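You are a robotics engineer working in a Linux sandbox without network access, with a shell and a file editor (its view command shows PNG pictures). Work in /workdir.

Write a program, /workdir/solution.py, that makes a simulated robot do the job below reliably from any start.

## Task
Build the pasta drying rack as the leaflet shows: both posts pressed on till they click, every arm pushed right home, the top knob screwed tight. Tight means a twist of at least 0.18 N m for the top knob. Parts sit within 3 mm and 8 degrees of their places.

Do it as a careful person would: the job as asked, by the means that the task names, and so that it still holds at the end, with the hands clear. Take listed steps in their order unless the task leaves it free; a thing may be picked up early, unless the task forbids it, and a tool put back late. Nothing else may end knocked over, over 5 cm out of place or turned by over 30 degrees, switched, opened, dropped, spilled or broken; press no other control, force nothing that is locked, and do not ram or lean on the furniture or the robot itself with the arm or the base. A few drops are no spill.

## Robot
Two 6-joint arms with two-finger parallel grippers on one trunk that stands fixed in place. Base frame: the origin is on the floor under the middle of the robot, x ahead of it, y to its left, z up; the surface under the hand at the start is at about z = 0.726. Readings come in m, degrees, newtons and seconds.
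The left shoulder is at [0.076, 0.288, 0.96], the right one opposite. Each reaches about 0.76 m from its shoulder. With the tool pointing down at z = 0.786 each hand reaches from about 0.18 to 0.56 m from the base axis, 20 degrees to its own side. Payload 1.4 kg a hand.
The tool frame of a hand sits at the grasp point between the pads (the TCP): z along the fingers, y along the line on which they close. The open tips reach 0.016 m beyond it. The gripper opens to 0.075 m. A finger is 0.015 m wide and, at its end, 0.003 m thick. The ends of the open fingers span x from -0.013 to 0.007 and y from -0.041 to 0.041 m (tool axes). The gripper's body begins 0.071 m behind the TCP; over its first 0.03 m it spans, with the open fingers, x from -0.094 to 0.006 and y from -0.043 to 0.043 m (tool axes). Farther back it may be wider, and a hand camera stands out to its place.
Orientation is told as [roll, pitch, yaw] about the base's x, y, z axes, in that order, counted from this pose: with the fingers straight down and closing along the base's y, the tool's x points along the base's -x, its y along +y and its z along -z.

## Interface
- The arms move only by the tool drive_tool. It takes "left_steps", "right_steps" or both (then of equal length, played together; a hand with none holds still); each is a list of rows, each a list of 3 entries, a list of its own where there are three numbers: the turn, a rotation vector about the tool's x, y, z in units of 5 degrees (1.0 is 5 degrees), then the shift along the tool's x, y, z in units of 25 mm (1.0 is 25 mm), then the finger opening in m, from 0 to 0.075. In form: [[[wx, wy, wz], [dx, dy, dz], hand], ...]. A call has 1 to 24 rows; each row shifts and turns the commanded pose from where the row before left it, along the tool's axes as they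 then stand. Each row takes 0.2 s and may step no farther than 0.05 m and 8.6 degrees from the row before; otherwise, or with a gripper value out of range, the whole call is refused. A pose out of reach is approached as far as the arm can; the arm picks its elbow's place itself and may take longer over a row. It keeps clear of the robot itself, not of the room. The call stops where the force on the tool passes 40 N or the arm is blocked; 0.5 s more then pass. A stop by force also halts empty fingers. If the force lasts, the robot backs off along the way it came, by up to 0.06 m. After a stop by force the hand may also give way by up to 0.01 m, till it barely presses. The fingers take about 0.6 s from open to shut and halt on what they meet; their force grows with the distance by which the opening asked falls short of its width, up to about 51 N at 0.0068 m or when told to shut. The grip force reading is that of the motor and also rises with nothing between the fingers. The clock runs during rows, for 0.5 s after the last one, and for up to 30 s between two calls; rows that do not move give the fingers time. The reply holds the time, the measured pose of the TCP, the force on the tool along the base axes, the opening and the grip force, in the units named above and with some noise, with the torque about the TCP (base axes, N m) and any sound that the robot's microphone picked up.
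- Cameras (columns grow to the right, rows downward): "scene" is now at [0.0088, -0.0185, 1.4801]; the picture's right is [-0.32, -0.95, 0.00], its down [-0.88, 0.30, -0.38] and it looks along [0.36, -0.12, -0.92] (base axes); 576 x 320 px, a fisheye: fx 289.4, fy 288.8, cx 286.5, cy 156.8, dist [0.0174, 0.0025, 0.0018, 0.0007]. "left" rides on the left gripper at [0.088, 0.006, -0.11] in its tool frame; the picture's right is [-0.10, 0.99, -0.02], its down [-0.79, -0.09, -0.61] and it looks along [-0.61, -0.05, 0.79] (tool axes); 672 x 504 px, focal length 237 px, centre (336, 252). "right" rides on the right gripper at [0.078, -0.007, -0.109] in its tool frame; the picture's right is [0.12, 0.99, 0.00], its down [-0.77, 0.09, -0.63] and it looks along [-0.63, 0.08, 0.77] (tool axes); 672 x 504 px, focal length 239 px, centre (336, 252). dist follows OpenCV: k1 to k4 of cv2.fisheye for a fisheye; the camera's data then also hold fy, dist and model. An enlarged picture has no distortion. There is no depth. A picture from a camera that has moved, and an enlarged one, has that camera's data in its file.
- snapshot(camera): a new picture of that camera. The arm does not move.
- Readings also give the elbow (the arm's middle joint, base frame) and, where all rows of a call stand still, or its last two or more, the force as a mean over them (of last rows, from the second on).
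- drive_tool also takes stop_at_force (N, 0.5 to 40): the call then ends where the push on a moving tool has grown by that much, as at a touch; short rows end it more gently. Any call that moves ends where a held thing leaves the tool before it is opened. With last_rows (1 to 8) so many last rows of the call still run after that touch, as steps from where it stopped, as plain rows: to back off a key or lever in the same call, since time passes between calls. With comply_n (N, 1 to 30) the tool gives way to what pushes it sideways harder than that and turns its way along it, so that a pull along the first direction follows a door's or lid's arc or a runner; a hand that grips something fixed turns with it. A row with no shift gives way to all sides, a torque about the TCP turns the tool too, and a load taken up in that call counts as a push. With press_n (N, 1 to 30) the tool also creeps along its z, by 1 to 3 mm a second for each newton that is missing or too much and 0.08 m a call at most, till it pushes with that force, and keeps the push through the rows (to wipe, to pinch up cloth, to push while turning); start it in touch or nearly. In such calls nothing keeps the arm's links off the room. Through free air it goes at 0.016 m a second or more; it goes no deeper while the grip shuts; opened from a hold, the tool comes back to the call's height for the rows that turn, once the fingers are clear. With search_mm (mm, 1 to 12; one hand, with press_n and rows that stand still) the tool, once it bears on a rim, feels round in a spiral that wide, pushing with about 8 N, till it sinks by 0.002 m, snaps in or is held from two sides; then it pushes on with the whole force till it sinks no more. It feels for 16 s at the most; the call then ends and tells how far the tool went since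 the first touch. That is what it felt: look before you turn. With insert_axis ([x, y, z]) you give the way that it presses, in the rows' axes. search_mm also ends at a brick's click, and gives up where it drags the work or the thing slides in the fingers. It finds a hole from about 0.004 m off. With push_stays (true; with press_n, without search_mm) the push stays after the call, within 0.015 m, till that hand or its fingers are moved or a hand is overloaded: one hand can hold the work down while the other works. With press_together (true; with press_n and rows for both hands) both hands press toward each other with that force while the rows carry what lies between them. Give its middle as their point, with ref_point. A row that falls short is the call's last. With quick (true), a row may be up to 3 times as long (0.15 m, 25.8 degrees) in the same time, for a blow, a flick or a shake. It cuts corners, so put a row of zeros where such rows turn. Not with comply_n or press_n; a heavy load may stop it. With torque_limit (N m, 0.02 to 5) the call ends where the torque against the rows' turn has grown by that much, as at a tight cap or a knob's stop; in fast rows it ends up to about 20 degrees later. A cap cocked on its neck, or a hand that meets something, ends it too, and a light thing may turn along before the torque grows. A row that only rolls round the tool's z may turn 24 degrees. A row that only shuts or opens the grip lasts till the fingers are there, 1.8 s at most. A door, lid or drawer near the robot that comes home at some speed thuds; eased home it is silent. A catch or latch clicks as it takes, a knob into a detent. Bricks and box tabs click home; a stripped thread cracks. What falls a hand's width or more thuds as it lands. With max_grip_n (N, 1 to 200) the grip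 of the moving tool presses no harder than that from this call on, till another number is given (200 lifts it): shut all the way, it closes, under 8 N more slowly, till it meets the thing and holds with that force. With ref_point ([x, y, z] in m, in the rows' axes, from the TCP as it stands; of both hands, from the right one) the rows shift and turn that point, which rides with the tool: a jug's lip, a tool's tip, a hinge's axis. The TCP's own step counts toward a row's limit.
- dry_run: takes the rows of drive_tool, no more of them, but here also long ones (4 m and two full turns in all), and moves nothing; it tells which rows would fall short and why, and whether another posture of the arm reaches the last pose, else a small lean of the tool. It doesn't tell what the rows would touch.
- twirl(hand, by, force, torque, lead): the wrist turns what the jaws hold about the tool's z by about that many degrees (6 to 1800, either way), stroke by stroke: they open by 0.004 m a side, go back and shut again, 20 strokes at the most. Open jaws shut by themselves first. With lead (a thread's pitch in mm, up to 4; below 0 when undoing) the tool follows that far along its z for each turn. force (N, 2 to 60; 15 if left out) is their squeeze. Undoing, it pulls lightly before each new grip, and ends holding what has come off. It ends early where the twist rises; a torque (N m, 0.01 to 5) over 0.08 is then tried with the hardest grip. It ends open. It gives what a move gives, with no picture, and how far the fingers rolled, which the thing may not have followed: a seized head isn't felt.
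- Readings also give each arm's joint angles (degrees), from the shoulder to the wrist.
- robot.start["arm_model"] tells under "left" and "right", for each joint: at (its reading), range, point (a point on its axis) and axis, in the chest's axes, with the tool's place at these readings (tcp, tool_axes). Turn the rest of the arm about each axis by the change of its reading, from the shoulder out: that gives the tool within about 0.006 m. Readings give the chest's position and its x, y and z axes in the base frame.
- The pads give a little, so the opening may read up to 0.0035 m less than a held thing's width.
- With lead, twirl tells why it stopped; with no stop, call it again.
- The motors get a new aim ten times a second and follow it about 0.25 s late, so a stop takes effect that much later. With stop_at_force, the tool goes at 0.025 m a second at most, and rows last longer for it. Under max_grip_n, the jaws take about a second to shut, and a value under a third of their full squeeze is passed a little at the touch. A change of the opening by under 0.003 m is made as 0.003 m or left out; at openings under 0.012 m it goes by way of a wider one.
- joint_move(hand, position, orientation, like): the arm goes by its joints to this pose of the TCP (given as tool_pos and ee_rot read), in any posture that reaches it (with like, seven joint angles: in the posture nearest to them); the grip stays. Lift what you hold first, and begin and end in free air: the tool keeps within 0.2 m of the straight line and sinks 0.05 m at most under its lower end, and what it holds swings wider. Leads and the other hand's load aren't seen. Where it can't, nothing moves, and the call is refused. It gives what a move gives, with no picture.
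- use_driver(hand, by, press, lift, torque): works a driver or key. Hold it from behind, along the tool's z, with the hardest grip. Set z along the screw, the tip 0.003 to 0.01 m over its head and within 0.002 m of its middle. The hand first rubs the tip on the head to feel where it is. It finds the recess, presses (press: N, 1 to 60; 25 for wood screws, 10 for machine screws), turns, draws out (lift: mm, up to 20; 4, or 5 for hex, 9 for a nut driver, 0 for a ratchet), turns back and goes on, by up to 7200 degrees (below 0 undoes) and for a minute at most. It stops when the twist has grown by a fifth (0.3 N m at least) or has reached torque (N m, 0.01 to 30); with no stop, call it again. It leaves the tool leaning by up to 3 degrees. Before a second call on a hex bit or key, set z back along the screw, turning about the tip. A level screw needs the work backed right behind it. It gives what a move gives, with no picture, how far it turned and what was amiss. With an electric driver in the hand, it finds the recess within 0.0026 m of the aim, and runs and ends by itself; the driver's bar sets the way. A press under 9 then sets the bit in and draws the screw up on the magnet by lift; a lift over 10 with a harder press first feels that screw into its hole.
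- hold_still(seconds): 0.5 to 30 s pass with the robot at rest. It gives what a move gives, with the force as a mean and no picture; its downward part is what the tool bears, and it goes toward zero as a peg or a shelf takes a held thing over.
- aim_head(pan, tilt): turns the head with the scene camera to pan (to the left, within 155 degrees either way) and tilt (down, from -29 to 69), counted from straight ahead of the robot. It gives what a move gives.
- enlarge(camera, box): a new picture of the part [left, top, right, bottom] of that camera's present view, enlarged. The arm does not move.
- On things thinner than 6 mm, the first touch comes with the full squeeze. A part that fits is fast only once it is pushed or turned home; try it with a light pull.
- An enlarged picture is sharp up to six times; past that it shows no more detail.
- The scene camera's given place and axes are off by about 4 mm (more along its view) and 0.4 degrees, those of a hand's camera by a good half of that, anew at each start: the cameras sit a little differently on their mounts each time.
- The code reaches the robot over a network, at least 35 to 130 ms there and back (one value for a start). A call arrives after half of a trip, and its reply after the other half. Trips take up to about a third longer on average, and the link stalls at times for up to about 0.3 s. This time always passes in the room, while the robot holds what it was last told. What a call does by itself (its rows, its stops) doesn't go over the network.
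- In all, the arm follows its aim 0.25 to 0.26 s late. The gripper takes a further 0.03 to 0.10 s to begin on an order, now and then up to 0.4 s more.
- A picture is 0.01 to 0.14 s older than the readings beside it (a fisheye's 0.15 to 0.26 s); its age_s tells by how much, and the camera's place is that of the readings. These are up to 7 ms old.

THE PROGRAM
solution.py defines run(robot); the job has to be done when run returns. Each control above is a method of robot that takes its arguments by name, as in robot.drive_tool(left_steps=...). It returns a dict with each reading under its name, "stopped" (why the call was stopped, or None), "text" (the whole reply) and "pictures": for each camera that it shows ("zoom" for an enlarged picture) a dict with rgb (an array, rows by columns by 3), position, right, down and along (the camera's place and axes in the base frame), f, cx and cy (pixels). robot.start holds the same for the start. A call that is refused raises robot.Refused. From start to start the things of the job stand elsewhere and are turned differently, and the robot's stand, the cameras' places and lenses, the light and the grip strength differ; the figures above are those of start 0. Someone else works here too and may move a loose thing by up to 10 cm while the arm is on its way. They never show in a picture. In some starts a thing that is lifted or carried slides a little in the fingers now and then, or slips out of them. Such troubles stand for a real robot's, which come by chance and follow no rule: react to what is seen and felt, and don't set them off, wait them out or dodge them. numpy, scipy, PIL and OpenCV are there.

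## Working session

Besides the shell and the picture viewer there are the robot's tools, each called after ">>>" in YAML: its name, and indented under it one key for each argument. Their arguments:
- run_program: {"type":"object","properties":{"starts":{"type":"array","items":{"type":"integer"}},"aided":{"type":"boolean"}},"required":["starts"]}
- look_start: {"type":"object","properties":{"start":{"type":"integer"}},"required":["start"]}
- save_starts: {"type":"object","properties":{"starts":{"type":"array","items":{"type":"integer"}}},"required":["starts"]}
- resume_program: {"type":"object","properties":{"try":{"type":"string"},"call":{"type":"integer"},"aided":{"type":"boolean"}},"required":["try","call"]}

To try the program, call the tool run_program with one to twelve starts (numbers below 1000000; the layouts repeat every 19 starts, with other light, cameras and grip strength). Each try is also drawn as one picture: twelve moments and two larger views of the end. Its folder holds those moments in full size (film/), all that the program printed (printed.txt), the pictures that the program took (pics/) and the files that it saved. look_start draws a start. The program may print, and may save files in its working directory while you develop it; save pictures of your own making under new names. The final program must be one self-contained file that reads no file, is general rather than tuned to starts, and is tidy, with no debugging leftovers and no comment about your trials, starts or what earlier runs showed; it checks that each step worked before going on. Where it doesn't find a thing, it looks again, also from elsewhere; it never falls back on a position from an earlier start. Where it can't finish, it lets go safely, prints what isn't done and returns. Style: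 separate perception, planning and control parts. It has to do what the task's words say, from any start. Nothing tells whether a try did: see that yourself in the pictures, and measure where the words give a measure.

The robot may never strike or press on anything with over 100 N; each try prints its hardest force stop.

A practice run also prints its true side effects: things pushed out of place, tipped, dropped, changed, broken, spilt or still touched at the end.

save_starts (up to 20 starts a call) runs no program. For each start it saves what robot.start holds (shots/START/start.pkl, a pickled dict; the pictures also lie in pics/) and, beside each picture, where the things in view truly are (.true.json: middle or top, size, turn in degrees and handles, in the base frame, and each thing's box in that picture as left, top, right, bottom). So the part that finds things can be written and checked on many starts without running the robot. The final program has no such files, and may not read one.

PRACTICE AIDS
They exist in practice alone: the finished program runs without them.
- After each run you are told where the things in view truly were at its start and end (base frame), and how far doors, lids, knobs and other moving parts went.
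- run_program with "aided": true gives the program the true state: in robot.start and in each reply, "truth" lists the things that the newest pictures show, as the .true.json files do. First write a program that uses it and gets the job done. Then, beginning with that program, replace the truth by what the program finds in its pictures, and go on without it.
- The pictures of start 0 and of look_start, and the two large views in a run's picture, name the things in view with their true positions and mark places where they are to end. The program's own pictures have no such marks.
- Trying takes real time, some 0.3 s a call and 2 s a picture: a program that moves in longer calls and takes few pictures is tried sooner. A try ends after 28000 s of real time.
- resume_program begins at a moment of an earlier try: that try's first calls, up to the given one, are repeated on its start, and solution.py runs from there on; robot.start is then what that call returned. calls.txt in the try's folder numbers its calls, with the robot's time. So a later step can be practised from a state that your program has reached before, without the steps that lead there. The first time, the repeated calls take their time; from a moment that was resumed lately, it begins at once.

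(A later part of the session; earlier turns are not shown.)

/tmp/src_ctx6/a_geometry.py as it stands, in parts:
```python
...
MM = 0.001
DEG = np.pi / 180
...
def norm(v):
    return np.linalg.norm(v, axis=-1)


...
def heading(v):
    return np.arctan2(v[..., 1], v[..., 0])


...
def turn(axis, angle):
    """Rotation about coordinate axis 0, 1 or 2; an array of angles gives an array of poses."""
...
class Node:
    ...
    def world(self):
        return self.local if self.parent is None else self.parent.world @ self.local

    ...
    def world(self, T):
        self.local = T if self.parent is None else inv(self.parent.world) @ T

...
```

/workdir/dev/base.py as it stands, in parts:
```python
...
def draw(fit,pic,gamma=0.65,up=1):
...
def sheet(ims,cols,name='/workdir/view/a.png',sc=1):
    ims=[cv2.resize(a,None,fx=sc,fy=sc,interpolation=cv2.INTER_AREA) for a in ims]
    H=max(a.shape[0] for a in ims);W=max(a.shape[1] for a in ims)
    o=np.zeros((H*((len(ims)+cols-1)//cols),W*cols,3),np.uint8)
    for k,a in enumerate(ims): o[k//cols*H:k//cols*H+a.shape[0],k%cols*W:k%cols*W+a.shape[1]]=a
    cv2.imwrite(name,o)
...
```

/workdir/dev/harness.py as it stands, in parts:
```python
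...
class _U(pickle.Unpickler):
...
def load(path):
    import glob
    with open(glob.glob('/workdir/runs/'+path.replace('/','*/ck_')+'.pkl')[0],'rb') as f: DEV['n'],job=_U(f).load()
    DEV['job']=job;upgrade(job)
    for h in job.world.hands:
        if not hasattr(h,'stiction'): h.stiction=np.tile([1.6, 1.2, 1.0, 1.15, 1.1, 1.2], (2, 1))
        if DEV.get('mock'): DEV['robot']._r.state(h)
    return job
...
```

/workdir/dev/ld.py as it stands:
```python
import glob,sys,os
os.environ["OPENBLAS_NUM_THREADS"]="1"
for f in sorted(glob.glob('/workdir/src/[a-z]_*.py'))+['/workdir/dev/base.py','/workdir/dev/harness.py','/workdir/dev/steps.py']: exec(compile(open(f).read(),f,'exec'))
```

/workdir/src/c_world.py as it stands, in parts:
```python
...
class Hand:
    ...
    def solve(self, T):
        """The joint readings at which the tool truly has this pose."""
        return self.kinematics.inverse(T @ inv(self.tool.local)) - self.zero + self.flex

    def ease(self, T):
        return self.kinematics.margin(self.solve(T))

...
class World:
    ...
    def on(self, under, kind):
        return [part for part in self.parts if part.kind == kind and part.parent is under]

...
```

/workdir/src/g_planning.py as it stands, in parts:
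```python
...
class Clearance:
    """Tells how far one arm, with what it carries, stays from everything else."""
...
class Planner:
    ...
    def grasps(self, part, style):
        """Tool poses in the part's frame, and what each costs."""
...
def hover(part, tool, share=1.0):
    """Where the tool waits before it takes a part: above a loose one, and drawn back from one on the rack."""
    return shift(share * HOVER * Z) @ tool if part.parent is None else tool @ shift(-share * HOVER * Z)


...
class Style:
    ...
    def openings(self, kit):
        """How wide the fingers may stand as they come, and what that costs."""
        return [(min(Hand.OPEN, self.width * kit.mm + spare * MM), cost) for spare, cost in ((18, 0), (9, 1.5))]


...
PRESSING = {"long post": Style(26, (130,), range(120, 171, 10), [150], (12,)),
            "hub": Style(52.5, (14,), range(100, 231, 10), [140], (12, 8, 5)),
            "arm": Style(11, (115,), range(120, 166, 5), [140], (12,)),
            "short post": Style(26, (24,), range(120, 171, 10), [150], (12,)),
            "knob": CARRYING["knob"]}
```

```bash
cd /workdir && sed -n 80,240p src/d_vision.py; grep -n "def best_fit" -A22 src/e_survey.py; sed -n 1,104p src/b_shapes.py
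```

```text
            value = value * np.clip((inside[..., 1] - 0.02) / 0.15, 0.15, 1)
        return value

    def shift_scores(self, shifts, stride):
        """The summed edge strength under the samples for each shift of them all in the picture."""
        blur = 1.0 if stride < 2 else 2.0 if stride < 4 else 3.5
        some = slice(None, None, 1 + len(self) // 130)
        at, normal = self.pixels[some, None] + shifts, self.normal[some, None] * 1.5 * blur
        before, after = (tone(self.picture.sample(blur, at + k * normal)) for k in (-1, 1))
        return self.weight[some] @ self.strength(before, after, before) * some.step

    def search(self, reach, offset=(0, 0)):
        """Finds the strongest few edges along each sample's normal, within reach pixels."""
        blur = 1.0 if reach < 9 else 1.5
        steps = np.arange(-int(reach) - 4, int(reach) + 5)
        self.anchor = self.pixels + offset
        line = self.anchor[:, None] + self.normal[:, None] * steps[:, None]
        side = self.normal[:, None, ::-1] * (1, -1) * min(2.0, 0.5 * self.per_mm)
        rgb = sum(self.picture.sample(blur, line + k * side) for k in (-1, 0, 1)) / 3
        colour = tone(rgb)
        slope, wide = norm(colour[:, 4:-2] - colour[:, 2:-4]), norm(colour[:, 8:] - colour[:, :-8]) / 4
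        value = self.strength(colour[:, 2:-6], colour[:, 6:-2], colour[:, 1:-7])
        value *= (slope[:, 1:-1] >= slope[:, :-2]) & (slope[:, 1:-1] > slope[:, 2:]) & self.picture.shows(line[:, 4:-4])
        value *= np.clip(2 * (slope[:, 1:-1] / (wide + 1e-6) - 1), 0.1, 1)
        step = rgb[:, 6:-2] - rgb[:, 2:-6]
        bulge = rgb[:, 3:-5] + rgb[:, 4:-4] + rgb[:, 5:-3] - 1.5 * (rgb[:, 6:-2] + rgb[:, 2:-6])
        exact = steps[4:-4] - np.clip(1.5 * (bulge * step).sum(-1) / (np.square(step).sum(-1) + 1e-6), -1.2, 1.2)
        best = np.argsort(-value, 1)[:, :4]
        self.values = np.take_along_axis(value, best, 1)
        self.offsets = np.where(self.values > 0, np.take_along_axis(exact, best, 1), 0)

    def match(self, tolerance, at=None):
        """For each sample: how far off the likeliest edge lies, in pixels, and how far it is to be trusted."""
        now = ((self.project() - self.anchor) * self.normal).sum(1, keepdims=True)
        trust = self.values / (1 + ((self.offsets - (now if at is None else at)) / tolerance) ** 2) ** 2
        pick = trust.argmax(1)[:, None]
        return np.take_along_axis(self.offsets - now, pick, 1)[:, 0], np.take_along_axis(trust, pick, 1)[:, 0]

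    def jacobian(self, free):
        """How the samples move along their normals when the free nodes are nudged."""
        camera, points = self.picture.camera.world, place(self.body.world, self.points)
        local = place(inv(camera), points)
        slope = np.c_[self.normal, -(self.normal * local[:, :2]).sum(1) / local[:, 2]]
        slope = (slope * self.picture.f / local[:, 2:]) @ camera[:3, :3].T
        J = np.zeros((len(self), 6 * len(free)))
        for i, node in enumerate(free):
            sign = (node in self.body.chain()) - (node in self.picture.camera.chain())
            if sign:
                T = node.world
                J[:, 6 * i:6 * i + 6] = sign * np.c_[slope @ T[:3, :3], np.cross(points - T[:3, 3], slope) @ T[:3, :3]]
        return J


class Fit:
    """Moves the free nodes until the bodies' edges lie on the edges in the pictures.

    free gives each such node the covariance of its present pose.
    """

    def __init__(self, pictures, bodies, free, blockers=()):
        self.pictures, self.bodies = pictures, bodies
        self.blockers = list(dict.fromkeys([*bodies, *blockers]))
        nodes = [n for end in [*bodies, *(p.camera for p in pictures)] for n in end.chain()]
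        self.free = [n for n in free if n in nodes]
        self.priors = [n.local for n in self.free]
        self.covariance = block_diag(*(free[n] + 1e-12 * np.eye(6) for n in self.free))
        self.stiffness = self.information = inv(self.covariance)
        self.traces = []

    def _trace(self):
        traces = (Trace(p, b, self.blockers) for p in self.pictures for b in self.bodies)
        self.traces = [t for t in traces if len(t) > 3]

    def _mover(self, trace):
        """The nearest free node that moves this body in its picture."""
        body, camera = trace.body.chain(), trace.picture.camera.chain()
        return next((n for n in body + camera if n in self.free and (n in body) != (n in camera)), None)

    def _capture(self):
        """Slides each group of bodies over each picture, as far as the priors allow, to where it fits best."""
        groups = {}
        for trace in self.traces:
            groups.setdefault((trace.picture, self._mover(trace)), []).append(trace)
        for traces in groups.values():
            J = np.vstack([t.jacobian(self.free) for t in traces])
            sigma = np.sqrt(np.percentile((J @ self.covariance * J).sum(1), 80)) + 0.5
            stride = float(np.clip(0.9 * traces[0].per_mm, max(1.5, sigma / 8), max(6, sigma / 8)))
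            axis = np.arange(-np.ceil(2.5 * sigma / stride), np.ceil(2.5 * sigma / stride) + 1) * stride
            shifts = np.stack(np.meshgrid(axis, axis), -1).reshape(-1, 2)
            shifts = shifts[norm(shifts) <= axis[-1]]
            score = sum(t.shift_scores(shifts, stride) for t in traces) / sum(t.weight.sum() for t in traces)
            best = shifts[np.argmax(score - 0.012 * np.square(norm(shifts) / sigma))]
            for trace in traces:
                trace.search(np.clip(4 * trace.per_mm, 5, 24), best)

    def strain(self):
        return np.concatenate([gap(inv(prior) @ n.local) for prior, n in zip(self.priors, self.free)])

    def _step(self, tolerance_mm, at=None):
        self.information = self.stiffness.copy()
        pull = -self.stiffness @ self.strain()
        for trace in self.traces:
            tolerance = np.hypot(tolerance_mm * trace.per_mm, 1.2)
            miss, trust = trace.match(tolerance, at)
            J = trace.jacobian(self.free)
            weighted = J.T * (trust * trace.weight / tolerance ** 2)
            self.information += weighted @ J
            pull += weighted @ miss
        for node, step in zip(self.free, np.linalg.solve(self.information, pull).reshape(-1, 6)):
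            node.local = node.local @ nudge(step)

    def run(self, capture=True, tolerances=(1.5, 0.7, 0.3)):
        if capture:
            self._trace()
            self._capture()
            for at in (0, None, None):
                self._step(2.5, at)
        for tolerance in tolerances:
            self._trace()
            for trace in self.traces:
                trace.search(np.clip(2.5 * tolerance * trace.per_mm, 3, 20))
            for _ in range(4):
                self._step(tolerance)
        return self

    def undo(self):
        for node, prior in zip(self.free, self.priors):
            node.local = prior

    def support(self, bodies=None, picture=None, tolerance=0.5, rims=False):
        """The share of the expected edges (or only of those round the axis) that was found, and how many were expected."""
        found = total = 0.0
        for trace in self.traces:
            if (bodies is None or trace.body in bodies) and picture in (None, trace.picture):
                trust = trace.match(tolerance * np.hypot(trace.per_mm, 4.0))[1]
                weight = trace.weight * (trace.rim | (not rims))
                found += np.minimum(trust / 0.5, 1) @ weight
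                total += weight.sum()
        return found / max(total, 1), total

    def certainty(self, body, tolerance=0.5):
        """The body's support, but less where only its sides were found and not its ends."""
        ends, count = self.support([body], None, tolerance, True)
        return min(self.support([body], None, tolerance)[0], ends + 0.2 + (count < 6))

    def denies(self, body, least):
        """Whether enough of a body should show to tell that it isn't there."""
        return self.certainty(body) < least and self.support([body])[1] > 12

    def doubt(self, a, b, point):
        """The largest standard deviation of a point of body a as seen from body b."""
        J = np.zeros((3, 6 * len(self.free)))
        for i, node in enumerate(self.free):
            T, sign = node.world, (node in a.chain()) - (b is not None and node in b.chain())
            J[:, 6 * i:6 * i + 6] = sign * np.c_[T[:3, :3], np.cross(T[:3, :3].T, point - T[:3, 3]).T]
        return np.sqrt(np.linalg.eigvalsh(J @ np.linalg.solve(self.information, J.T))[-1])


83:def best_fit(pictures, part, guesses, unsure, blockers, capture=True, favour=0):
84-    """Fits a part from each guessed pose and leaves it where most edges agree, the first by favour. Returns their share."""
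85-    results = []
86-    for guess in guesses:
87-        part.world = guess
88-        near = [p for p in pictures if p.shows(p.project(part.corners)).any()]
89-        fit = Fit(near, [part], {part: unsure(part)}, blockers).run(capture)
90-        bare = sum(Trace(p, part, [part]).seen for p in near)
91-        results.append((fit.certainty(part, 0.35) * min(1, 2 * sum(t.seen for t in fit.traces) / (bare + 1)), part.local))
92-    share, part.local = max(results, key=lambda result: result[0] + favour * (result is results[0]))
93-    return share
94-
95-
96-def spun(T, count=4):
97-    """A six-sided part's pose turned about its own axis to all that look different."""
98-    return [T @ turn(2, k * np.pi / 3 / count) for k in range(count)]
99-
100-
101-def loose_spread(part):
102-    """How far a loose part may lie from a first guess: it may rest on the board's edge or on a rail."""
103-    tilt = {"foot": 0.3, "arm": 0.5, "long post": 1.0}.get(part.kind, 5.0)
104-    along = (0, 0, 8 * (part.shape.pale and abs(part.world[2, 2]) < 0.5))
105-    return part.level_spread(3, 0.25 * tilt, tilt, 8) + spread(along, (0, 0, 10))
# ======================================================================================
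# Models: the shapes of the kit's parts and of the hands
# ======================================================================================


class Shape:
    """A rigid body as convex pieces (which hide things) and the edges that a camera can see on it.

    An edge sample is a row of: point, tangent, the normals of its two faces, weight as a crease.
    """

    def __init__(self, pale=False, slack=-0.3 * MM):
        self.pale, self.slack = pale, slack
        self.pieces, self.cones = [], []
        self.centre, self.radius = np.zeros(3), 0.0
        self.edges = np.zeros((0, 13))
        self.corners, self.balls = np.zeros((0, 3)), np.zeros((0, 4))

    def add_piece(self, corners):
        planes = ConvexHull(corners).equations
        self.pieces.append(planes[np.unique(planes.round(5) + 0.0, axis=0, return_index=True)[1]])
        self.corners = np.r_[self.corners, corners]
        self.centre = (self.corners.min(0) + self.corners.max(0)) / 2
        self.radius = norm(self.corners - self.centre).max()

    def add_edges(self, points, tangents, first, second, weight):
        columns = np.broadcast_arrays(points, unit(tangents), unit(first), unit(second))
        self.edges = np.r_[self.edges, np.c_[np.hstack(columns), np.full(len(points), weight)]]

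    def add_line(self, a, b, first, second, weight, spacing=1.5 * MM):
        count = max(2, int(norm(b - a) / spacing))
        self.add_edges(a + np.outer((np.arange(count) + 0.5) / count, b - a), b - a, first, second, weight)

    @staticmethod
    def ring(radius, phase=None):
        """Points and outward normals of a circle, or of a hexagon with a flat that faces the angle phase."""
        count = 6 * int(np.clip(radius / (1.5 * MM), 4, 30))
        angle = (np.arange(count) + 0.5) * 2 * np.pi / count - np.pi / 6
        flat = angle if phase is None else angle - wrap(angle, np.pi / 3)
        outward = lambda a: turn(2, a + (phase or 0))[:, :3, 0]
        return outward(angle) * (radius / np.cos(angle - flat))[:, None], outward(flat)

    def add_mark(self, T, radius, phase=None, weight=1.0):
        """The rim of a hole or an inlay in the face whose normal is the z axis of T."""
        points, outward = self.ring(radius, phase)
        self.add_edges(place(T, points), np.cross(Z, outward) @ T[:3, :3].T, T[:3, 2], T[:3, 2], weight)

    def add_turned(self, profile, phase=None, ends=(True, True)):
        """A round or six-sided solid about z. The profile lists (z, radius, weight as a crease)."""
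        slopes = [(0, -1)] + [(b[0] - a[0], a[1] - b[1]) for a, b in zip(profile, profile[1:])] + [(0, 1)]
        for i, (z, radius, weight) in enumerate(profile):
            if (i > 0 or ends[0]) and (i < len(profile) - 1 or ends[1]):
                points, outward = self.ring(radius, phase)
                below, above = (outward * s[0] + Z * s[1] for s in slopes[i:i + 2])
                self.add_edges(points + z * Z, np.cross(Z, outward), below, above, weight)
        sides = 16 if phase is None else 6
        spokes = turn(2, (np.arange(sides) + 0.5) * 2 * np.pi / sides + (phase or 0))[:, :3, 0]
        if phase is not None:
            spokes = spokes / np.cos(np.pi / 6)
        for (z0, r0, _), (z1, r1, _) in zip(profile, profile[1:]):
            low, high = spokes * r0 + z0 * Z, spokes * r1 + z1 * Z
            if z1 - z0 > 1.3 * MM:
                self.add_piece(np.r_[low, high])
                if phase is None:
                    self.cones.append((z0, r0, z1, r1))
                else:
                    for k in range(6):
                        self.add_line(low[k], high[k], spokes[k] + spokes[k - 1], spokes[k] + spokes[(k + 1) % 6], 1.0)

    def outline(self, eye):
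        """Edge samples that face the eye: points, tangents, outward normals (0 on a crease) and weights."""
        points, tangents, first, second = (self.edges[:, i:i + 3] for i in (0, 3, 6, 9))
        sight = unit(eye - points)
        a, b = (first * sight).sum(1), (second * sight).sum(1)
        contour = (a > 0) != (b > 0)
        weight = np.where(contour, 1.0, self.edges[:, 12] * (np.minimum(a, b) > 0.12))
        rows = [np.c_[points, tangents, (first + second) * contour[:, None], weight][weight > 0]]
        for z0, r0, z1, r1 in self.cones:
            cosine = (r0 + (r1 - r0) * (eye[2] - z0) / (z1 - z0)) / (norm(eye[:2]) + 1e-9)
            if abs(cosine) < 1:
                count = int(np.clip((z1 - z0) / (1.5 * MM), 1, 50))
                t = (np.arange(count)[:, None] + 0.5) / count
                for out in turn(2, heading(eye) + np.arccos(cosine) * np.array([-1, 1]))[:, :3, 0]:
                    along = out * (r1 - r0) + Z * (z1 - z0)
                    rows.append(np.c_[out * r0 + Z * z0 + t * along, np.tile(np.r_[unit(along), out, 1], (count, 1))])
        rows = np.vstack(rows)
        return rows[:, 0:3], rows[:, 3:6], rows[:, 6:9], rows[:, 9]

    def hides(self, eye, points, margin):
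        """Which points lie behind or within this body when it is grown by the margin."""
        hidden = np.zeros(len(points), bool)
        if norm(np.cross(unit(points - eye), self.centre - eye)).min() > self.radius + margin:
            return hidden
        for planes in self.pieces:
            at_eye = planes[:, :3] @ eye + planes[:, 3] - margin
            if at_eye.max() < 0:
                continue
            slope = (points - eye) @ planes[:, :3].T + 1e-12
            t = -at_eye / slope
            enter = np.where(slope < 0, t, 0).max(1)
            hidden |= enter < np.where(slope > 0, t, 1).min(1).clip(max=1)
        return hidden
```

```bash
cd /workdir && python -c "
exec(open('dev/ld.py').read())
fs=sorted(glob.glob('runs/044_start102/f0371*'))[-3:]+sorted(glob.glob('runs/044_start102/f0984*'))[-3:]
sheet([cv2.imread(f) for f in fs],3,sc=0.75)
"
```

```text
(no output)
```

View /workdir/view/a.png

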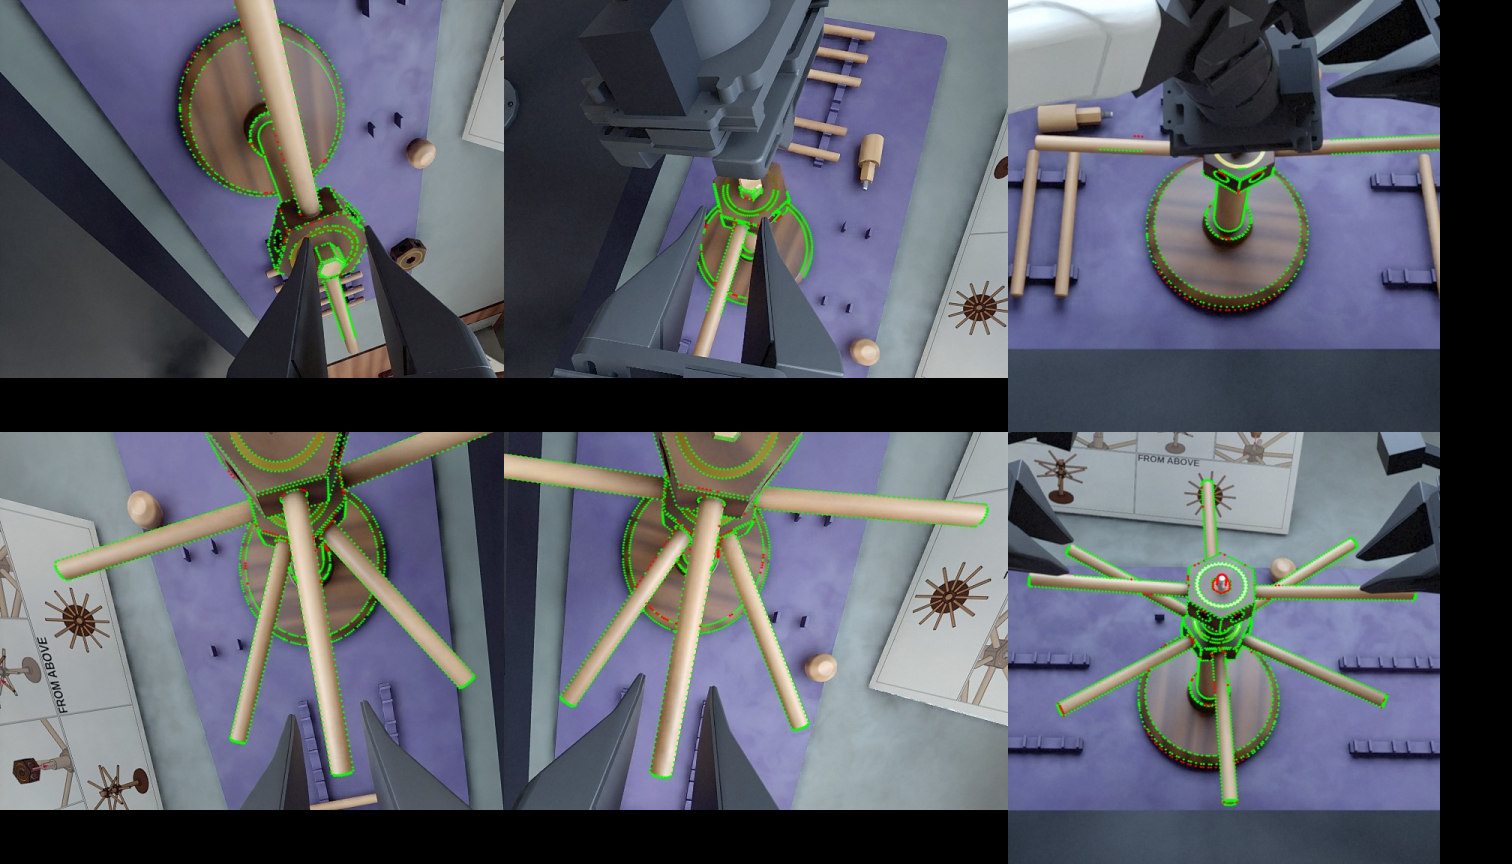

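```bash
cd /workdir && dev/lg 044_start102 'creep\|checkpoint' | awk -F'[# ]' '$2>=1161' | cut -c1-120 | sed 's/ lon.*kno/ kno/; s/ lon.*//' | grep -v "lean 0 "; awk '$1>=1428 && $1<=1445 {print $1,$16,$17,$18,$19,$20,$21}' runs/044_start102/jl.txt
```

```text
#1161 rack 0.93(1350)/0.94(1205)/0.91(1837) [312.2 -35.9 746.2]
#1161 pair True [-0.9 -0.1 0.2 0.3 0. -0.6] [0.8 0.6 -0.2 0.3 -0.1 -0.4] 1.0 0.7
#1163 hold knob right 1.0 26.0 tilt 135 49 [0.472 -0.135 0.746]
#1167 locate knob 0.99(86) 0.96(163) 0.99 [0.9 0.4 -0.1 0.1 0.9 0.3]
#1170 take knob (([-0.2, -0.5, -0.2, 0. , 0.3, 0.2]), 0.03)
#1172 in hand knob 0.94 [0.3 -0.3 -0.9 1.3 0.3 -0.1]
#1176 in hand knob 0.93 [0. -0.2 0.1 0.5 0.4 -0. ]
#1178 look 0.93(773)/0.92(715) 0.96(61)/0.00(0) [0.1 -4.3 34.7 0.6 -0.5 -0.2] doubt 0.69 [312.3 -35.7 746.2]
#1184 look 0.94(738)/0.94(708) 0.96(61)/0.00(0) [-0.6 -0.9 14.4 -0.6 -0.4 0.1] doubt 0.69 [312.4 -35.7 746.2]
#1187 look 0.94(725)/0.93(703) 0.94(61)/0.00(0) [-0.4 -0.4 12.9 -0.6 -0.5 -0. ] doubt 0.69 [312.4 -35.7 746.2]
#1191 lean 1.5 True [1.1 3. 6.6 0.7 -0.2 23.6] [-4.46 -2.24 -1.56]
#1194 find turn [0.4 0.39 0.41 0.4 0.4 0.39 0.34 0.38 0.37 0.38 0.41 0.71 0.95 0.95 0.44]
#1194 look 0.97(767)/0.94(862) 0.99(61)/0.00(0) [-0.3 0.5 7.2 -0.2 -0.2 2.7] doubt 0.67 [314.5 -34. 746.2]
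#1198 rack 0.97(1112)/0.93(1531) [314.3 -34.4 746.1]
#1202 lean 3 True [3.8 1. 7.6 0.4 -0.8 -44.6] [-0.52 -4.7 0.1 ]
#1208 rack 0.97(1111)/0.93(1533) [314. -35.6 746.1]
#1212 lean 3 True [3.8 0.7 7.6 0.8 -0.8 -44.8] [-0.06 -4.72 -0.33]
#1217 rack 0.97(1119)/0.93(1537) [313.4 -36.4 746. ]
#1220 lean 3 True [3.2 0.7 7. 0.7 -0.7 -45. ] [0.03 -4.89 -0.03]
#1226 rack 0.97(1116)/0.93(1544) [312.9 -37. 746. ]
#1231 lean 3 True [4.8 1.4 7.1 0.6 -1.1 -44.5] [-0.26 -4.45 -0.16]
#1237 rack 0.97(1118)/0.93(1549) [311.9 -38.5 746. ]
#1241 lean 3 True [4.2 0.9 6.8 0.5 -0.9 -44.4] [-0.25 -4.02 0. ]
#1247 rack 0.97(1120)/0.94(1545) [310.5 -40.9 745.9]
#1252 lean 3 True [3.4 1. 6.5 0.3 -1.1 -44.5] [0.13 -3.82 -0.05]
#1257 rack 0.97(1125)/0.93(1550) [310.3 -42.4 745.8]
#1260 lean 3 True [4. 0.6 6. 0.6 -0.9 -44.6] [-0.41 -4.23 0.21]
#1266 rack 0.97(1130)/0.93(1546) [310.1 -42.8 745.8]
#1269 lean 3 True [3.7 0.5 6. 0.9 -1. -44.3] [-0.3 -3.82 0.09]
#1274 rack 0.97(1130)/0.93(1553) [310.2 -43.2 745.8]
#1277 lean 3 True [4.7 0.5 5.4 0.6 -0.6 -44.6] [-0.66 -4.21 -0.51]
#1283 rack 0.98(1133)/0.93(1552) [310.1 -43.5 745.8]
#1287 lean 3 True [4.3 0.5 5. 0.8 -0.8 -44.6] [-0.46 -4.32 -0.21]
#1292 rack 0.97(1137)/0.93(1563) [310.1 -44.5 745.8]
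#1298 lean 3 True [4.1 0.7 5.1 0.6 -0.7 -44.4] [-0.48 -3.93 -0.19]
#1303 rack 0.97(1126)/0.93(1565) [310.5 -45. 745.7]
#1308 lean 3 True [4.2 0.6 4.5 0.8 -0.6 -44.6] [-0.43 -4.18 -0.1 ]
#1313 rack 0.97(1139)/0.93(1565) [310.2 -46.5 745.7]
#1317 lean 3 True [4. 0.8 4.6 0.8 -0.8 -44.6] [-0.31 -4.18 0.28]
#1322 rack 0.97(1158)/0.93(1575) [310.2 -47.1 745.7]
#1326 lean 3 True [5. 0.5 4.4 0.8 -0.8 -44.5] [-0.23 -4.06 0.09]
#1331 rack 0.97(1149)/0.93(1576) [308.9 -49.6 745.7]
#1335 lean 3 True [4.4 0.5 3.9 0.5 -0.9 -44.3] [-0.33 -3.47 0.16]
#1340 rack 0.97(1159)/0.93(1578) [309.3 -50.4 745.7]
#1344 lean 3 True [4.8 0.5 3.6 0.8 -0.6 -44.3] [-0.34 -3.44 -0.13]
#1349 rack 0.97(1169)/0.93(1574) [309.4 -50.9 745.7]
#1352 lean 3 True [4.1 0.3 3.2 0.7 -0.8 -44.2] [-0.42 -3.69 0.25]
#1357 rack 0.97(1177)/0.93(1572) [309.3 -51.3 745.7]
#1362 lean 3 True [4.9 0.5 3.2 0.8 -0.9 -44.2] [-0.62 -3.94 -0.06]
#1367 rack 0.97(1168)/0.93(1583) [309.6 -51.6 745.6]
#1371 lean 3 True [4.6 -0.2 2.5 0.6 -0.9 -44.4] [-0.51 -3.4 0.17]
#1376 rack 0.97(1177)/0.93(1583) [310.3 -52.8 745.6]
#1379 lean 3 True [4.2 0.4 2.3 0.8 -0.9 -44.6] [-0.12 -3.37 -0.22]
#1384 rack 0.97(1179)/0.92(1585) [310.4 -53.3 745.6]
#1387 lean 3 True [3.8 0.1 2.1 0.7 -0.9 -44.3] [-0.44 -3.63 -0.09]
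#1392 rack 0.97(1187)/0.92(1589) [310.6 -53.7 745.6]
#1395 lean 3 True [4.3 0.2 1.8 0.9 -1. -44.2] [-0.34 -3.25 -0.07]
#1400 rack 0.97(1205)/0.92(1590) [310.1 -54.9 745.6]
#1403 lean 3 True [4.1 -0.6 1.7 0.6 -1. -44.3] [0.02 -3.6 0.07]
#1408 rack 0.97(1197)/0.92(1584) [309.8 -58.3 745.6]
#1413 lean 3 True [2. 1.4 1.2 0.7 -0.1 -44. ] [-0.79 -4.26 -0.16]
#1418 rack 0.98(1193)/0.93(1587) [306.7 -60.4 745.6]
#1422 lean 3 True [0. 0.8 1.1 0.5 -0.4 -44. ] [-0.67 -4.56 0.2 ]
#1427 find turn [0.78 0.71 0.46 0.4 0.38 0.39 0.35 0.37 0.37 0.38 0.39 0.4 0.4 0.43 0.67]
#1427 rack 0.97(1129)/0.92(1583) [302.7 -64.9 745.6]
#1432 lean 5.3999999999999995 True [0.3 -0.6 1.2 -0.1 -0.1 30. ] [0.28 0.86 4.49]
#1433 lean 11.700000000000001 True [-0.2 -0.8 1.1 -0.3 0.1 30. ] [-0.83 0.75 9.7 ]
#1434 lean 18 True [0.1 -1. 0.7 -0.3 0.1 30. ] [-0.36 1.29 17.83]
#1435 lean 18 True [1. -0.4 0.8 -0.3 -0.5 27. ] [0.62 -0.13 18.06]
#1436 lean 18 True [0.9 -0.3 1.1 -0.3 -0.7 23.2] [1.26 -0.21 17.73]
#1437 lean 18 True [1.2 0. 0.2 -0.2 -0.6 18.7] [1.46 0.45 17.82]
#1437 tighten 18 0.12 [0. 0. 0.32 0.35 0.21]
#1438 lean 18 True [0.8 -1. -3. -0. 0.2 18.7] [-2.42 0.93 14.48]
#1439 lean 11.700000000000001 True [1.6 -0.4 0.3 -0.2 -0.7 18.7] [0.64 0.7 13.56]
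#1440 lean 5.3999999999999995 True [1.2 -0.2 -0.1 0. -0.6 18.7] [-2.89 -0.85 2.31]
#1445 rack 0.95(1269)/0.92(1682) [302.6 -65.1 745.6]
#1447 undone: 
1428 -0.2 0.2 -0.3 0.0 -0.04 0.03
1429 0.6 1.7 0.6 0.0 0.0 -0.05
1430 -0.5 1.4 -0.1 -0.03 -0.04 -0.07
1431 0.42 0.93 0.51 -0.01 0.03 -0.02
1432 0.28 0.86 4.49 0.08 -0.09 0.01
1433 -0.83 0.75 9.7 0.14 -0.1 -0.05
1434 -0.36 1.29 17.83 -0.03 -0.06 -0.07
1435 0.62 -0.13 18.06 0.21 -0.13 0.44
1436 1.26 -0.21 17.73 0.13 -0.11 0.47
1437 1.46 0.45 17.82 0.12 -0.12 0.33
1438 -2.42 0.93 14.48 0.2 -0.26 -0.03
1439 0.64 0.7 13.56 -0.06 0.0 -0.04
1440 -2.89 -0.85 2.31 0.06 -0.11 -0.01
1441 -3.85 -1.67 -0.23 0.13 -0.18 -0.03
1442 -0.39 -0.18 0.01 0.0 -0.01 -0.02
1443 -0.7 0.2 -0.6 0.0 -0.01 0.02
```

```bash
cd /workdir && ls runs | tail -12; ls runs/04[0-3]*/ck_* ; dev/lg 043 'creep' | cut -c1-150 | tail -70
```

```text
037_start0
038_start0
039_start0
040_start0
041_start0
042_start0
043_start0
044_start100
044_start101
044_start102
045_start101
046_start102
runs/040_start0/ck_hub7.pkl
runs/040_start0/ck_knob.pkl
runs/040_start0/ck_kpre.pkl
runs/041_start0/ck_s0.pkl
runs/041_start0/ck_s1.pkl
runs/041_start0/ck_s2.pkl
runs/041_start0/ck_s3.pkl
runs/041_start0/ck_s4.pkl
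runs/041_start0/ck_s5.pkl
runs/041_start0/ck_s6.pkl
runs/041_start0/ck_s7.pkl
runs/041_start0/ck_s8.pkl
runs/041_start0/ck_s9.pkl
runs/042_start0/ck_seated.pkl
runs/043_start0/ck_seated.pkl
#779 tz 0.7 0.52
#780 lean 18 True [0.2 -3.8 0.8 -0.3 -0.1 -12.7] [0.85 -1.39 14.71]
#780 tz 0.7 0.45
#781 lean 18 True [0.3 -4.6 0.4 -0.4 0.2 -15. ] [-0.04 -2.33 14.63]
#781 tz 0.7 0.55
#782 lean 18 True [0.4 -5.5 0.1 -0.4 -0.1 -16.9] [1.88 0.35 17.77]
#782 tz 0.7 0.52
#783 lean 18 True [0.3 -5.3 0.3 -0.5 0. -19.3] [0.17 -2.4 14.62]
#783 tz 0.7 0.49
#785 look 0.94(410)/0.91(569) 0.92(51)/0.00(0) [1. -0. 0.3 -0.6 -0.3 -7.8] doubt 0.68 [337.5 14.6 750. ]
#785 twist 0.7 7 -19.3 -7.8 rack -19.2 [0.1 -0.25 0.49]
#786 lean 18 True [0.9 -3.2 0.2 0.1 -0.2 -9.9] [-0.66 -0.1 14.95]
#786 tz 0.8 0.46
#787 lean 18 True [0.9 -3.5 0.3 0.1 -0.2 -12.7] [0.34 -2.18 14.65]
#787 tz 0.8 0.5
#788 lean 18 True [1.3 -4.6 0. -0. -0. -15.3] [-0.25 -2.16 14.85]
#788 tz 0.8 0.54
#789 lean 18 True [0.7 -4.7 0.2 -0.1 -0.2 -18.2] [0.72 -1.87 15.26]
#789 tz 0.8 0.49
#790 lean 18 True [0.6 -5.3 0.1 -0.4 -0. -21.1] [0.12 -2.91 15.13]
#790 tz 0.8 0.52
#791 lean 18 True [0.6 -5.9 0.1 -0.4 0.1 -23.4] [-0.22 -2.79 14.66]
#791 tz 0.8 0.5
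#792 lean 18 True [0.4 -6.3 0. -0.5 -0.1 -26.2] [-0.05 -3.66 15.47]
#792 tz 0.8 0.52
#793 lean 18 True [0.1 -7. -0. -0.5 -0.2 -28.6] [0.21 -3.12 15.38]
#793 tz 0.8 0.49
#795 look 0.67(418)/0.70(418) 0.93(51)/0.00(0) [1.2 -0.5 0.3 -0.6 -0.2 -23.4] doubt 0.70 [340.9 8.7 750. ]
#795 twist 0.8 7 -28.6 -23.4 rack -21.5 [-0.11 -0.14 0.49]
#796 lean 18 True [1.7 -4.1 -0.2 0.2 -0.4 -26.4] [0.83 0.81 17.2 ]
#796 tz 1.0 0.5
#797 lean 18 True [2.1 -5.1 -0.2 0.3 -0.6 -30. ] [-0.44 -2.35 14.64]
#797 tz 1.0 0.49
#798 lean 18 True [2.8 -6.2 -0.2 -0. -0.8 -33.6] [0.41 -2.7 14.99]
#798 tz 1.0 0.43
#799 lean 18 True [2.9 -6.8 -0.3 0.1 -0.9 -36.9] [0.62 -3.29 14.91]
#799 tz 1.0 0.53
#800 lean 18 True [2.6 -6.8 -0. 0. -0.5 -40.1] [0.37 -3.31 14.89]
#800 tz 1.0 0.5
#801 lean 18 True [2.2 -8.3 -0.3 -0.4 -1. -43.4] [0.28 -3.65 14.85]
#801 tz 1.0 0.54
#802 lean 18 True [1.2 -7.4 -0.2 -0. -0.4 -46.7] [0.81 -4.31 14.95]
#802 tz 1.0 0.52
#803 lean 18 True [0.5 -7.8 -0.2 -0.3 -0.6 -49.7] [0.38 -4.61 15.33]
#803 tz 1.0 0.53
#805 look 0.58(476)/0.68(396) 0.90(43)/0.00(0) [0.4 -1.3 -0. 0.1 -2.2 -47.2] doubt 0.73 [345.6 3.1 750. ]
#805 twist 1.0 7 -49.7 -47.2 rack -22.7 [-0.25 -0.04 0.53]
#806 lean 18 True [1.1 -4.6 -0.7 0.1 -0.9 -50.6] [-2.1 -3.06 14.59]
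#806 tz 1.2 0.4
#807 lean 18 True [0.7 -3.3 -0.6 0.7 -0.6 -53.9] [-1.13 -4.2 14.87]
#807 tz 1.2 0.48
#808 lean 18 True [0.2 -2.5 -0.4 0.9 -0.4 -57.4] [-1.01 -4.45 14.82]
#808 tz 1.2 0.46
#809 lean 18 True [0.8 -3.8 -0.5 1.2 -0.6 -61.1] [-1.02 -4.58 14.55]
#809 tz 1.2 0.43
#810 lean 18 True [1.2 -3.6 -0.6 1. -0.6 -64.8] [-1.41 -4.71 14.93]
#810 tz 1.2 0.45
#811 lean 18 True [1.4 -3.6 -1.4 1.6 -1. -67.7] [-1.73 -5.16 14.68]
#811 tz 1.2 0.37
#811 lean 18 False [1.4 -3.6 -1.4 1.6 -1. -67.7] [-1.73 -5.16 14.68]
#811 tz 1.2 0.37
#813 look 0.61(519)/0.68(537) 0.90(56)/0.00(0) [0.9 -1. 0.2 0.4 -0.6 -65.2] doubt 0.70 [347.2 2.4 750. ]
#813 twist 1.2 6 -67.7 -65.2 rack -24.4 [-0.38 0.01 0.37]
#813 lean 18 False [0.9 -1. 0.2 0.4 -0.6 -65.2] [-1.73 -5.16 14.68]
#813 tz 1.5 0.37
#815 look 0.61(497)/0.67(536) 0.95(56)/0.00(0) [0.8 -0.9 0.2 0.2 -0.6 -64.4] doubt 0.69 [347.2 2.4 749.9]
#815 twist 1.5 0 -65.2 -64.4 rack -24.9 [-0.38 0.01 0.37]
#816 lean 12 True [0.8 -1.5 -0.1 0.1 -0.4 -64.3] [0.34 1.11 13.66]
#817 lean 6 True [0.2 -0.5 -0.1 0.1 -0.4 -64.2] [0.92 2.46 9.3 ]
#818 lean 0 True [0.9 -2.3 -0.2 -0.2 -0.4 -64.1] [0.62 2.48 4.08]
```

```bash
cd /workdir && head -3 runs/043_start0/dev.txt | cut -c1-150; grep checkpoint runs/04[23]_start0/dev.txt; dev/lg 043 'creep' | awk '/ tz /{printf "%s ",$4} /twist/{print "\n"$0}' | cut -c1-150; dev/lg 043 'creep' | awk -F'[# ]' '$2<=735' | cut -c1-120 | tail -32
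```

```text
#678 rack 0.97(441)/0.91(979) [338.6  12.1 750.1] lon0.4 arm0.7 arm0.2 hub0.3 hub1.3 kno1.8(0.86) sho1.0
#679 tap r [ 0.   -0.21  0.    0.54  0.44 -1.15] [-0.   -0.15  0.06  0.34  0.7  -1.1 ]
#680 tap r [ 0.   -0.11 -0.    0.16 -0.25 -0.07] [ 0.04 -0.25 -0.01  0.01 -0.07 -0.23]
runs/042_start0/dev.txt:#674 checkpoint seated
runs/043_start0/dev.txt:#734 checkpoint seated
0.26 0.24 0.3 0.26 0.22 0.28 
#745 twist 0.3 5 23.6 23.1 rack -10.3 [0.09 -0.07 0.28]
0.15 0.27 0.3 0.35 0.32 0.33 0.31 0.35 
#755 twist 0.4 7 16.8 17.0 rack -10.7 [0.13 -0.09 0.35]
0.32 0.33 0.35 0.35 0.4 0.37 0.35 0.28 
#765 twist 0.5 7 7.3 8.0 rack -11.0 [0. -0.17 0.28]
0.37 0.42 0.44 0.45 0.5 0.49 0.45 0.51 
#775 twist 0.6 7 -3.2 -2.0 rack -11.7 [-0.05 -0.18 0.51]
0.44 0.45 0.45 0.52 0.45 0.55 0.52 0.49 
#785 twist 0.7 7 -19.3 -7.8 rack -19.2 [0.1 -0.25 0.49]
0.46 0.5 0.54 0.49 0.52 0.5 0.52 0.49 
#795 twist 0.8 7 -28.6 -23.4 rack -21.5 [-0.11 -0.14 0.49]
0.5 0.49 0.43 0.53 0.5 0.54 0.52 0.53 
#805 twist 1.0 7 -49.7 -47.2 rack -22.7 [-0.25 -0.04 0.53]
0.4 0.48 0.46 0.43 0.45 0.37 0.37 
#813 twist 1.2 6 -67.7 -65.2 rack -24.4 [-0.38 0.01 0.37]
0.37 
#815 twist 1.5 0 -65.2 -64.4 rack -24.9 [-0.38 0.01 0.37]
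#678 rack 0.97(441)/0.91(979) [338.6 12.1 750.1] lon0.4 arm0.7 arm0.2 hub0.3 hub1.3 kno1.8(0.86) sho1.0
#683 lean 3 True [2.4 1.1 2. 0.8 -0.2 -44.7] [-2.23 -6.12 0.12]
#683 stroke [0.11 -0.01 0.07]
#684 lean 0 True [1.7 1.2 2.1 0.6 -0.2 -44.7] [-0.79 -4.66 -3.02]
#688 rack 0.97(474)/0.92(992) [337.5 13.7 750.1] lon0.4 arm0.8 arm0.2 hub0.3 hub1.3 kno1.6(0.95) sho1.0
#693 lean 3 True [1.6 2.4 2.1 0.8 -0.3 -44.6] [-2.25 -6.33 0.13]
#693 stroke [0.12 0.02 0.13]
#694 lean 0 True [1.9 0.3 1.9 0.6 0. -44.9] [-3.25 -6.18 0.17]
#698 rack 0.96(514)/0.93(990) [335.1 15.6 750.1] lon0.4 arm0.9 arm0.1 hub0.3 hub1.4 kno1.3(0.95) sho1.0
#703 lean 3 True [1.4 1. 1.9 0.8 0.3 -45. ] [-1.94 -6.9 -0.37]
#703 stroke [0.3 0.01 0.06]
#704 lean 0 True [1. 0.8 1.9 0.7 0.2 -45.3] [2.07 2.24 1.19]
#709 rack 0.97(506)/0.93(982) [333.5 16.3 750.1] lon0.4 arm1.0 arm-0.0 hub0.3 hub1.4 kno1.0(0.96) sho1.0
#714 lean 3 True [1.7 0.2 1.2 0.8 -0.1 -44.9] [-1.57 -6.32 -0.07]
#714 stroke [0.07 0.13 0.15]
#715 lean 0 True [1.1 0.8 1.4 0.6 -0. -44.9] [-1.51 -6.64 -3.76]
#719 rack 0.97(499)/0.93(982) [333.2 17.2 750.1] lon0.4 arm1.0 arm-0.1 hub0.3 hub1.4 kno0.8(0.96) sho1.0
#725 lean 3 True [2.7 2.7 1.4 0.8 0.2 -44.2] [-1.65 -6. 0.23]
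#725 stroke [0.15 0.03 0.23]
#726 lean 0 True [2.2 1.6 1.5 0.8 0.1 -44.4] [2.53 5.27 2.84]
#730 find turn [0.68 0.72 0.91 0.91 0.7 0.61 0.58 0.56 0.56 0.55 0.54 0.57 0.58 0.59 0.61]
#730 rack 0.96(471)/0.92(964) [331.6 19.8 750.2] lon0.5 arm1.3 arm-0.1 hub0.3 hub1.4 kno0.6(0.95) sho1.0
#734 checkpoint seated
#735 lean 6 True [0.4 0.3 1.1 -0. -0.1 25. ] [-1.18 -0.54 2.51]
```

```bash
cd /workdir && cp -r src /tmp/src_ctx7 && cat dev/ed.py && cat > /tmp/a.py <<'E'
exec(open('dev/ld.py').read())
job=load('044_start100/pair7');w=job.world;pl=job.planner
hub=[p for p in w.rack if p.kind=='hub'][0]
print([round(heading(a.world[:3,2])/DEG) for a in w.on(hub,'arm')],hub.middle)
G,base=pl.grasps(hub,PRESSING['hub'])
for h in w.hands:
  for g,b in zip(G,base):
    T=hub.world@g
    e0=min(h.ease(np.array([hover(hub,T,s) for s in (0,.3,1)])))
    e1=[float(h.ease(hub.world@turn(2,a*DEG)@g)) for a in (-35,-61)]
    if e0>2*DEG:
        c=[Clearance(w,h,o,(),np.zeros((0,4)))(h.solve(T),0.01)[0]/MM for o,_ in PRESSING['hub'].openings(w.kit)]
        if max(c)>-3 and abs(np.linalg.norm(g[:2,3])/max(1e-6,np.linalg.norm(g[:2,2]))-0.008)<1e-3: print(h.name,'az %.0f tilt %.0f'%(heading(T[:3,2])/DEG,np.arctan2(-g[2,0],g[2,2])/DEG%360),'ease %.0f'%(e0/DEG),(np.array(e1)/DEG).round(),np.round(c,1))
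E
python /tmp/a.py; dev/lg 044_start102 'lean\|creep\|checkpoint' | awk -F'[# ]' '$2>=668 && $2<=860' | cut -c1-150
```

```text
def edit(path,*pairs):
    s=open(path).read()
    for a,b in zip(pairs[::2],pairs[1::2]):
        assert s.count(a)>=1,('missing',a)
        s=s.replace(a,b)
    open(path,'w').write(s)
def cut(path,a,b,new):
    s=open(path).read();i=s.index(a);j=s.index(b,i+1) if b else len(s)
    open(path,'w').write(s[:i]+new+s[j:])
[-76, -135, 47, 106] [0.37  0.104 0.895]
left az -104 tilt 120 ease 11 [-25. -52.] [5.3 3.6]
left az -104 tilt 130 ease 18 [-14. -36.] [8.6 4.1]
left az -104 tilt 140 ease 20 [ -6. -29.] [8.6 4.1]
left az -104 tilt 150 ease 20 [  2. -23.] [8.6 4.1]
left az -104 tilt 160 ease 18 [  8. -18.] [8.6 4.1]
left az -105 tilt 190 ease 16 [17. 10.] [-3. -3.]
left az -104 tilt 200 ease 19 [12. -1.] [7.7 4.1]
left az -104 tilt 210 ease 21 [  6. -13.] [-3.1 -1.9]
right az 77 tilt 110 ease 22 [26. 32.] [-1.8 -1.8]
right az 77 tilt 120 ease 33 [35. 38.] [5.1 3.6]
right az 77 tilt 130 ease 46 [46. 45.] [-1.9 -1.9]
#668 rack 0.93(716)/0.94(799)/0.92(1172) [311.5 -35.9 745.8] lon0.6 arm0.6 arm0.6 arm0.7 arm0.5 arm0.7(0.99) arm0.9(0.84) hub0.5
#668 pair True [-1.6 -0.7 0.9 0.2 0.7 -0.4] [0.7 0.9 0.7 0.9 -0.2 -0.4] 1.2 0.4
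#670 hold short post left 4.3 19.3 tilt 290 45 [0.42 0.11 0.749]
#673 locate short post 0.84(185) 0.85(201) 0.84 [2.6 2. -4.6 -0.3 0.5 0.1]
#676 take short post (([1.1, -0.3, 0.5, 0.6, -0.1, -0.1]), 0.0265)
#677 drive_tool {'stopped': 'stopped in row 8 (left hand): the held thing left the tool; the commanded pose is now the measured one', 'stopped in row 
#677 Trouble: a hand was stopped on its line: stopped in row 8 (left hand): the held thing left the tool; the commanded pose is now the measured one
#688 find turn [0.36 0.37 0.37 0.37 0.42 0.49 0.93 0.93 0.93 0.51 0.39 0.37 0.36 0.36 0.36]
#688 recovered {}
#688 hold short post left 4.7 23.1 tilt 90 45 [0.442 0.13 0.746]
#691 locate short post 0.93(216) 0.93(225) 0.93 [-0.3 0.5 -2.4 -0.2 0. -0.3]
#695 take short post (([-0. , 0.4, -0.2, -0.1, -0.3, -0.1]), 0.026)
#697 in hand short post 0.91 [-0.1 -0.4 -1.4 0.1 0. 0.3]
#701 in hand short post 0.89 [-0. 0.1 -0.1 0.2 0. 0.6]
#709 locate short post 0.90(220) 0.90(230) 0.90 [0. 0.5 -0.7 -0.1 -0. -0.1]
#709 hold short post left 2.1 29.4 tilt 125 45 [0.539 0.225 0.733]
#712 locate short post 0.86(210) 0.86(216) 0.86 [0.2 0.8 0.5 -0.1 0.1 -0. ]
#715 take short post (([-0.1, -0.6, -0.2, -0.2, -0.4, 0.1]), 0.0262)
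#717 in hand short post 0.71 [-1.4 -0.2 -1.3 0.3 0.7 1.5]
#721 in hand short post 0.58 [0.1 -0.3 -0. -0.2 -0.8 0.2]
#721 Trouble: the short post has slipped
#726 in hand short post 0.79 [0.1 -0. -0.1 0.2 -0.6 3.2]
#740 find turn [0.36 0.37 0.37 0.37 0.41 0.48 0.93 0.93 0.93 0.51 0.39 0.37 0.37 0.36 0.35]
#740 recovered {}
#740 hold short post left 2.7 29.4 tilt 125 45 [0.543 0.226 0.735]
#743 locate short post 0.85(195) 0.86(202) 0.85 [1. -0.5 -1. 0.1 0.1 -0. ]
#746 take short post (([-0.1, 0.4, 0.4, -0.2, -0.3, -0. ]), 0.0267)
#748 in hand short post 0.87 [0.2 -0.2 0.6 -0.1 -0.1 -0.5]
#752 in hand short post 0.62 [0.1 -0.1 0.1 -0.9 0.3 0.3]
#752 Trouble: the short post has slipped
#757 in hand short post 0.86 [0.1 -0.1 -0. -0.1 -0.2 0.1]
#772 find turn [0.36 0.37 0.36 0.37 0.42 0.48 0.93 0.93 0.93 0.51 0.4 0.37 0.37 0.36 0.36]
#772 recovered {}
#772 hold short post left 1.5 28.2 tilt 130 45 [0.544 0.225 0.735]
#775 locate short post 0.85(196) 0.85(203) 0.85 [1.6 -0.9 -1.3 0.2 0.2 -0.1]
#779 take short post (([0.5, -0.3, 0.2, -0.1, -0.1, 0.2]), 0.0272)
#781 in hand short post 0.93 [-0.8 0.4 2.2 0.8 0.3 0.6]
#786 in hand short post 0.61 [-0.1 -0.3 0. -0.2 0.1 0.8]
#786 Trouble: the short post has slipped
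#791 in hand short post 0.91 [0. -0. 0. -0.1 -0.1 0. ]
#806 find turn [0.36 0.37 0.37 0.37 0.41 0.48 0.93 0.93 0.93 0.51 0.39 0.37 0.37 0.37 0.36]
#806 recovered {}
#806 hold short post left 2.0 29.4 tilt 125 45 [0.544 0.223 0.735]
#809 locate short post 0.86(211) 0.87(218) 0.86 [1.9 -0.3 -1.5 0.1 0.2 -0.1]
#814 take short post (([-0.6, -1. , -0.4, -0. , -0.8, -0. ]), 0.0262)
#816 in hand short post 0.82 [-1.4 0.4 -0.4 0.5 0. 3.8]
#820 in hand short post 0.65 [-0. -0.2 0.1 -0.4 0.1 1.6]
#822 look 0.89(623)/0.95(811) 0.78(96)/0.88(121) [-1.6 0.2 37.3 0.6 -0. 1.7] doubt 0.17 [311.6 -35.8 745.7]
#829 look 0.91(588)/0.95(779) 0.70(116)/0.86(123) [-1.9 1.1 16.1 0.7 -0. 0.4] doubt 0.20 [311.6 -35.9 745.7]
#832 look 0.91(580)/0.95(789) 0.70(124)/0.83(120) [0.3 -0.4 14.7 0.6 -0.7 0.4] doubt 0.18 [311.8 -35.8 745.7]
#839 look 0.90(540)/0.95(775) 0.75(139)/0.85(124) [-0.2 -0.2 6. 0.2 0.2 0.2] doubt 0.20 [311.8 -35.8 745.7]
#844 drive_tool {'heard': 'snap'}
#850 rack 0.86(125)/0.91(1203) [311.7 -36.1 745.6] lon0.7 arm0.1 arm0.6 arm0.7 arm0.7 arm0.5 arm1.1 hub0.4 sho1.0(0.82)
#852 hold hub right 0.4 17.8 tilt 140 73 [0.464 -0.328 0.746]
#855 locate hub 0.95(232) 0.95(244) 0.95 [1.7 -0.7 -3.7 0.2 0.7 -0.2]
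#858 take hub (([1.2, -0.1, -0.4, 0.3, -0.2, -0.3]), 0.0545)
#860 in hand hub 0.88 [0. -0.2 -0.1 -0.1 0. -0.2]
```

```bash
cd /workdir && python -c "
exec(open('dev/ld.py').read())
fit,w=_U(open(glob.glob('runs/044_start102/k0822*')[0],'rb')).load()
p=fit.pictures[0]
sheet([draw(fit,p),(255*(p.rgb[:,:,::-1]/255.)**0.65).astype(np.uint8)],2)
"
```

```text
(no output)
```

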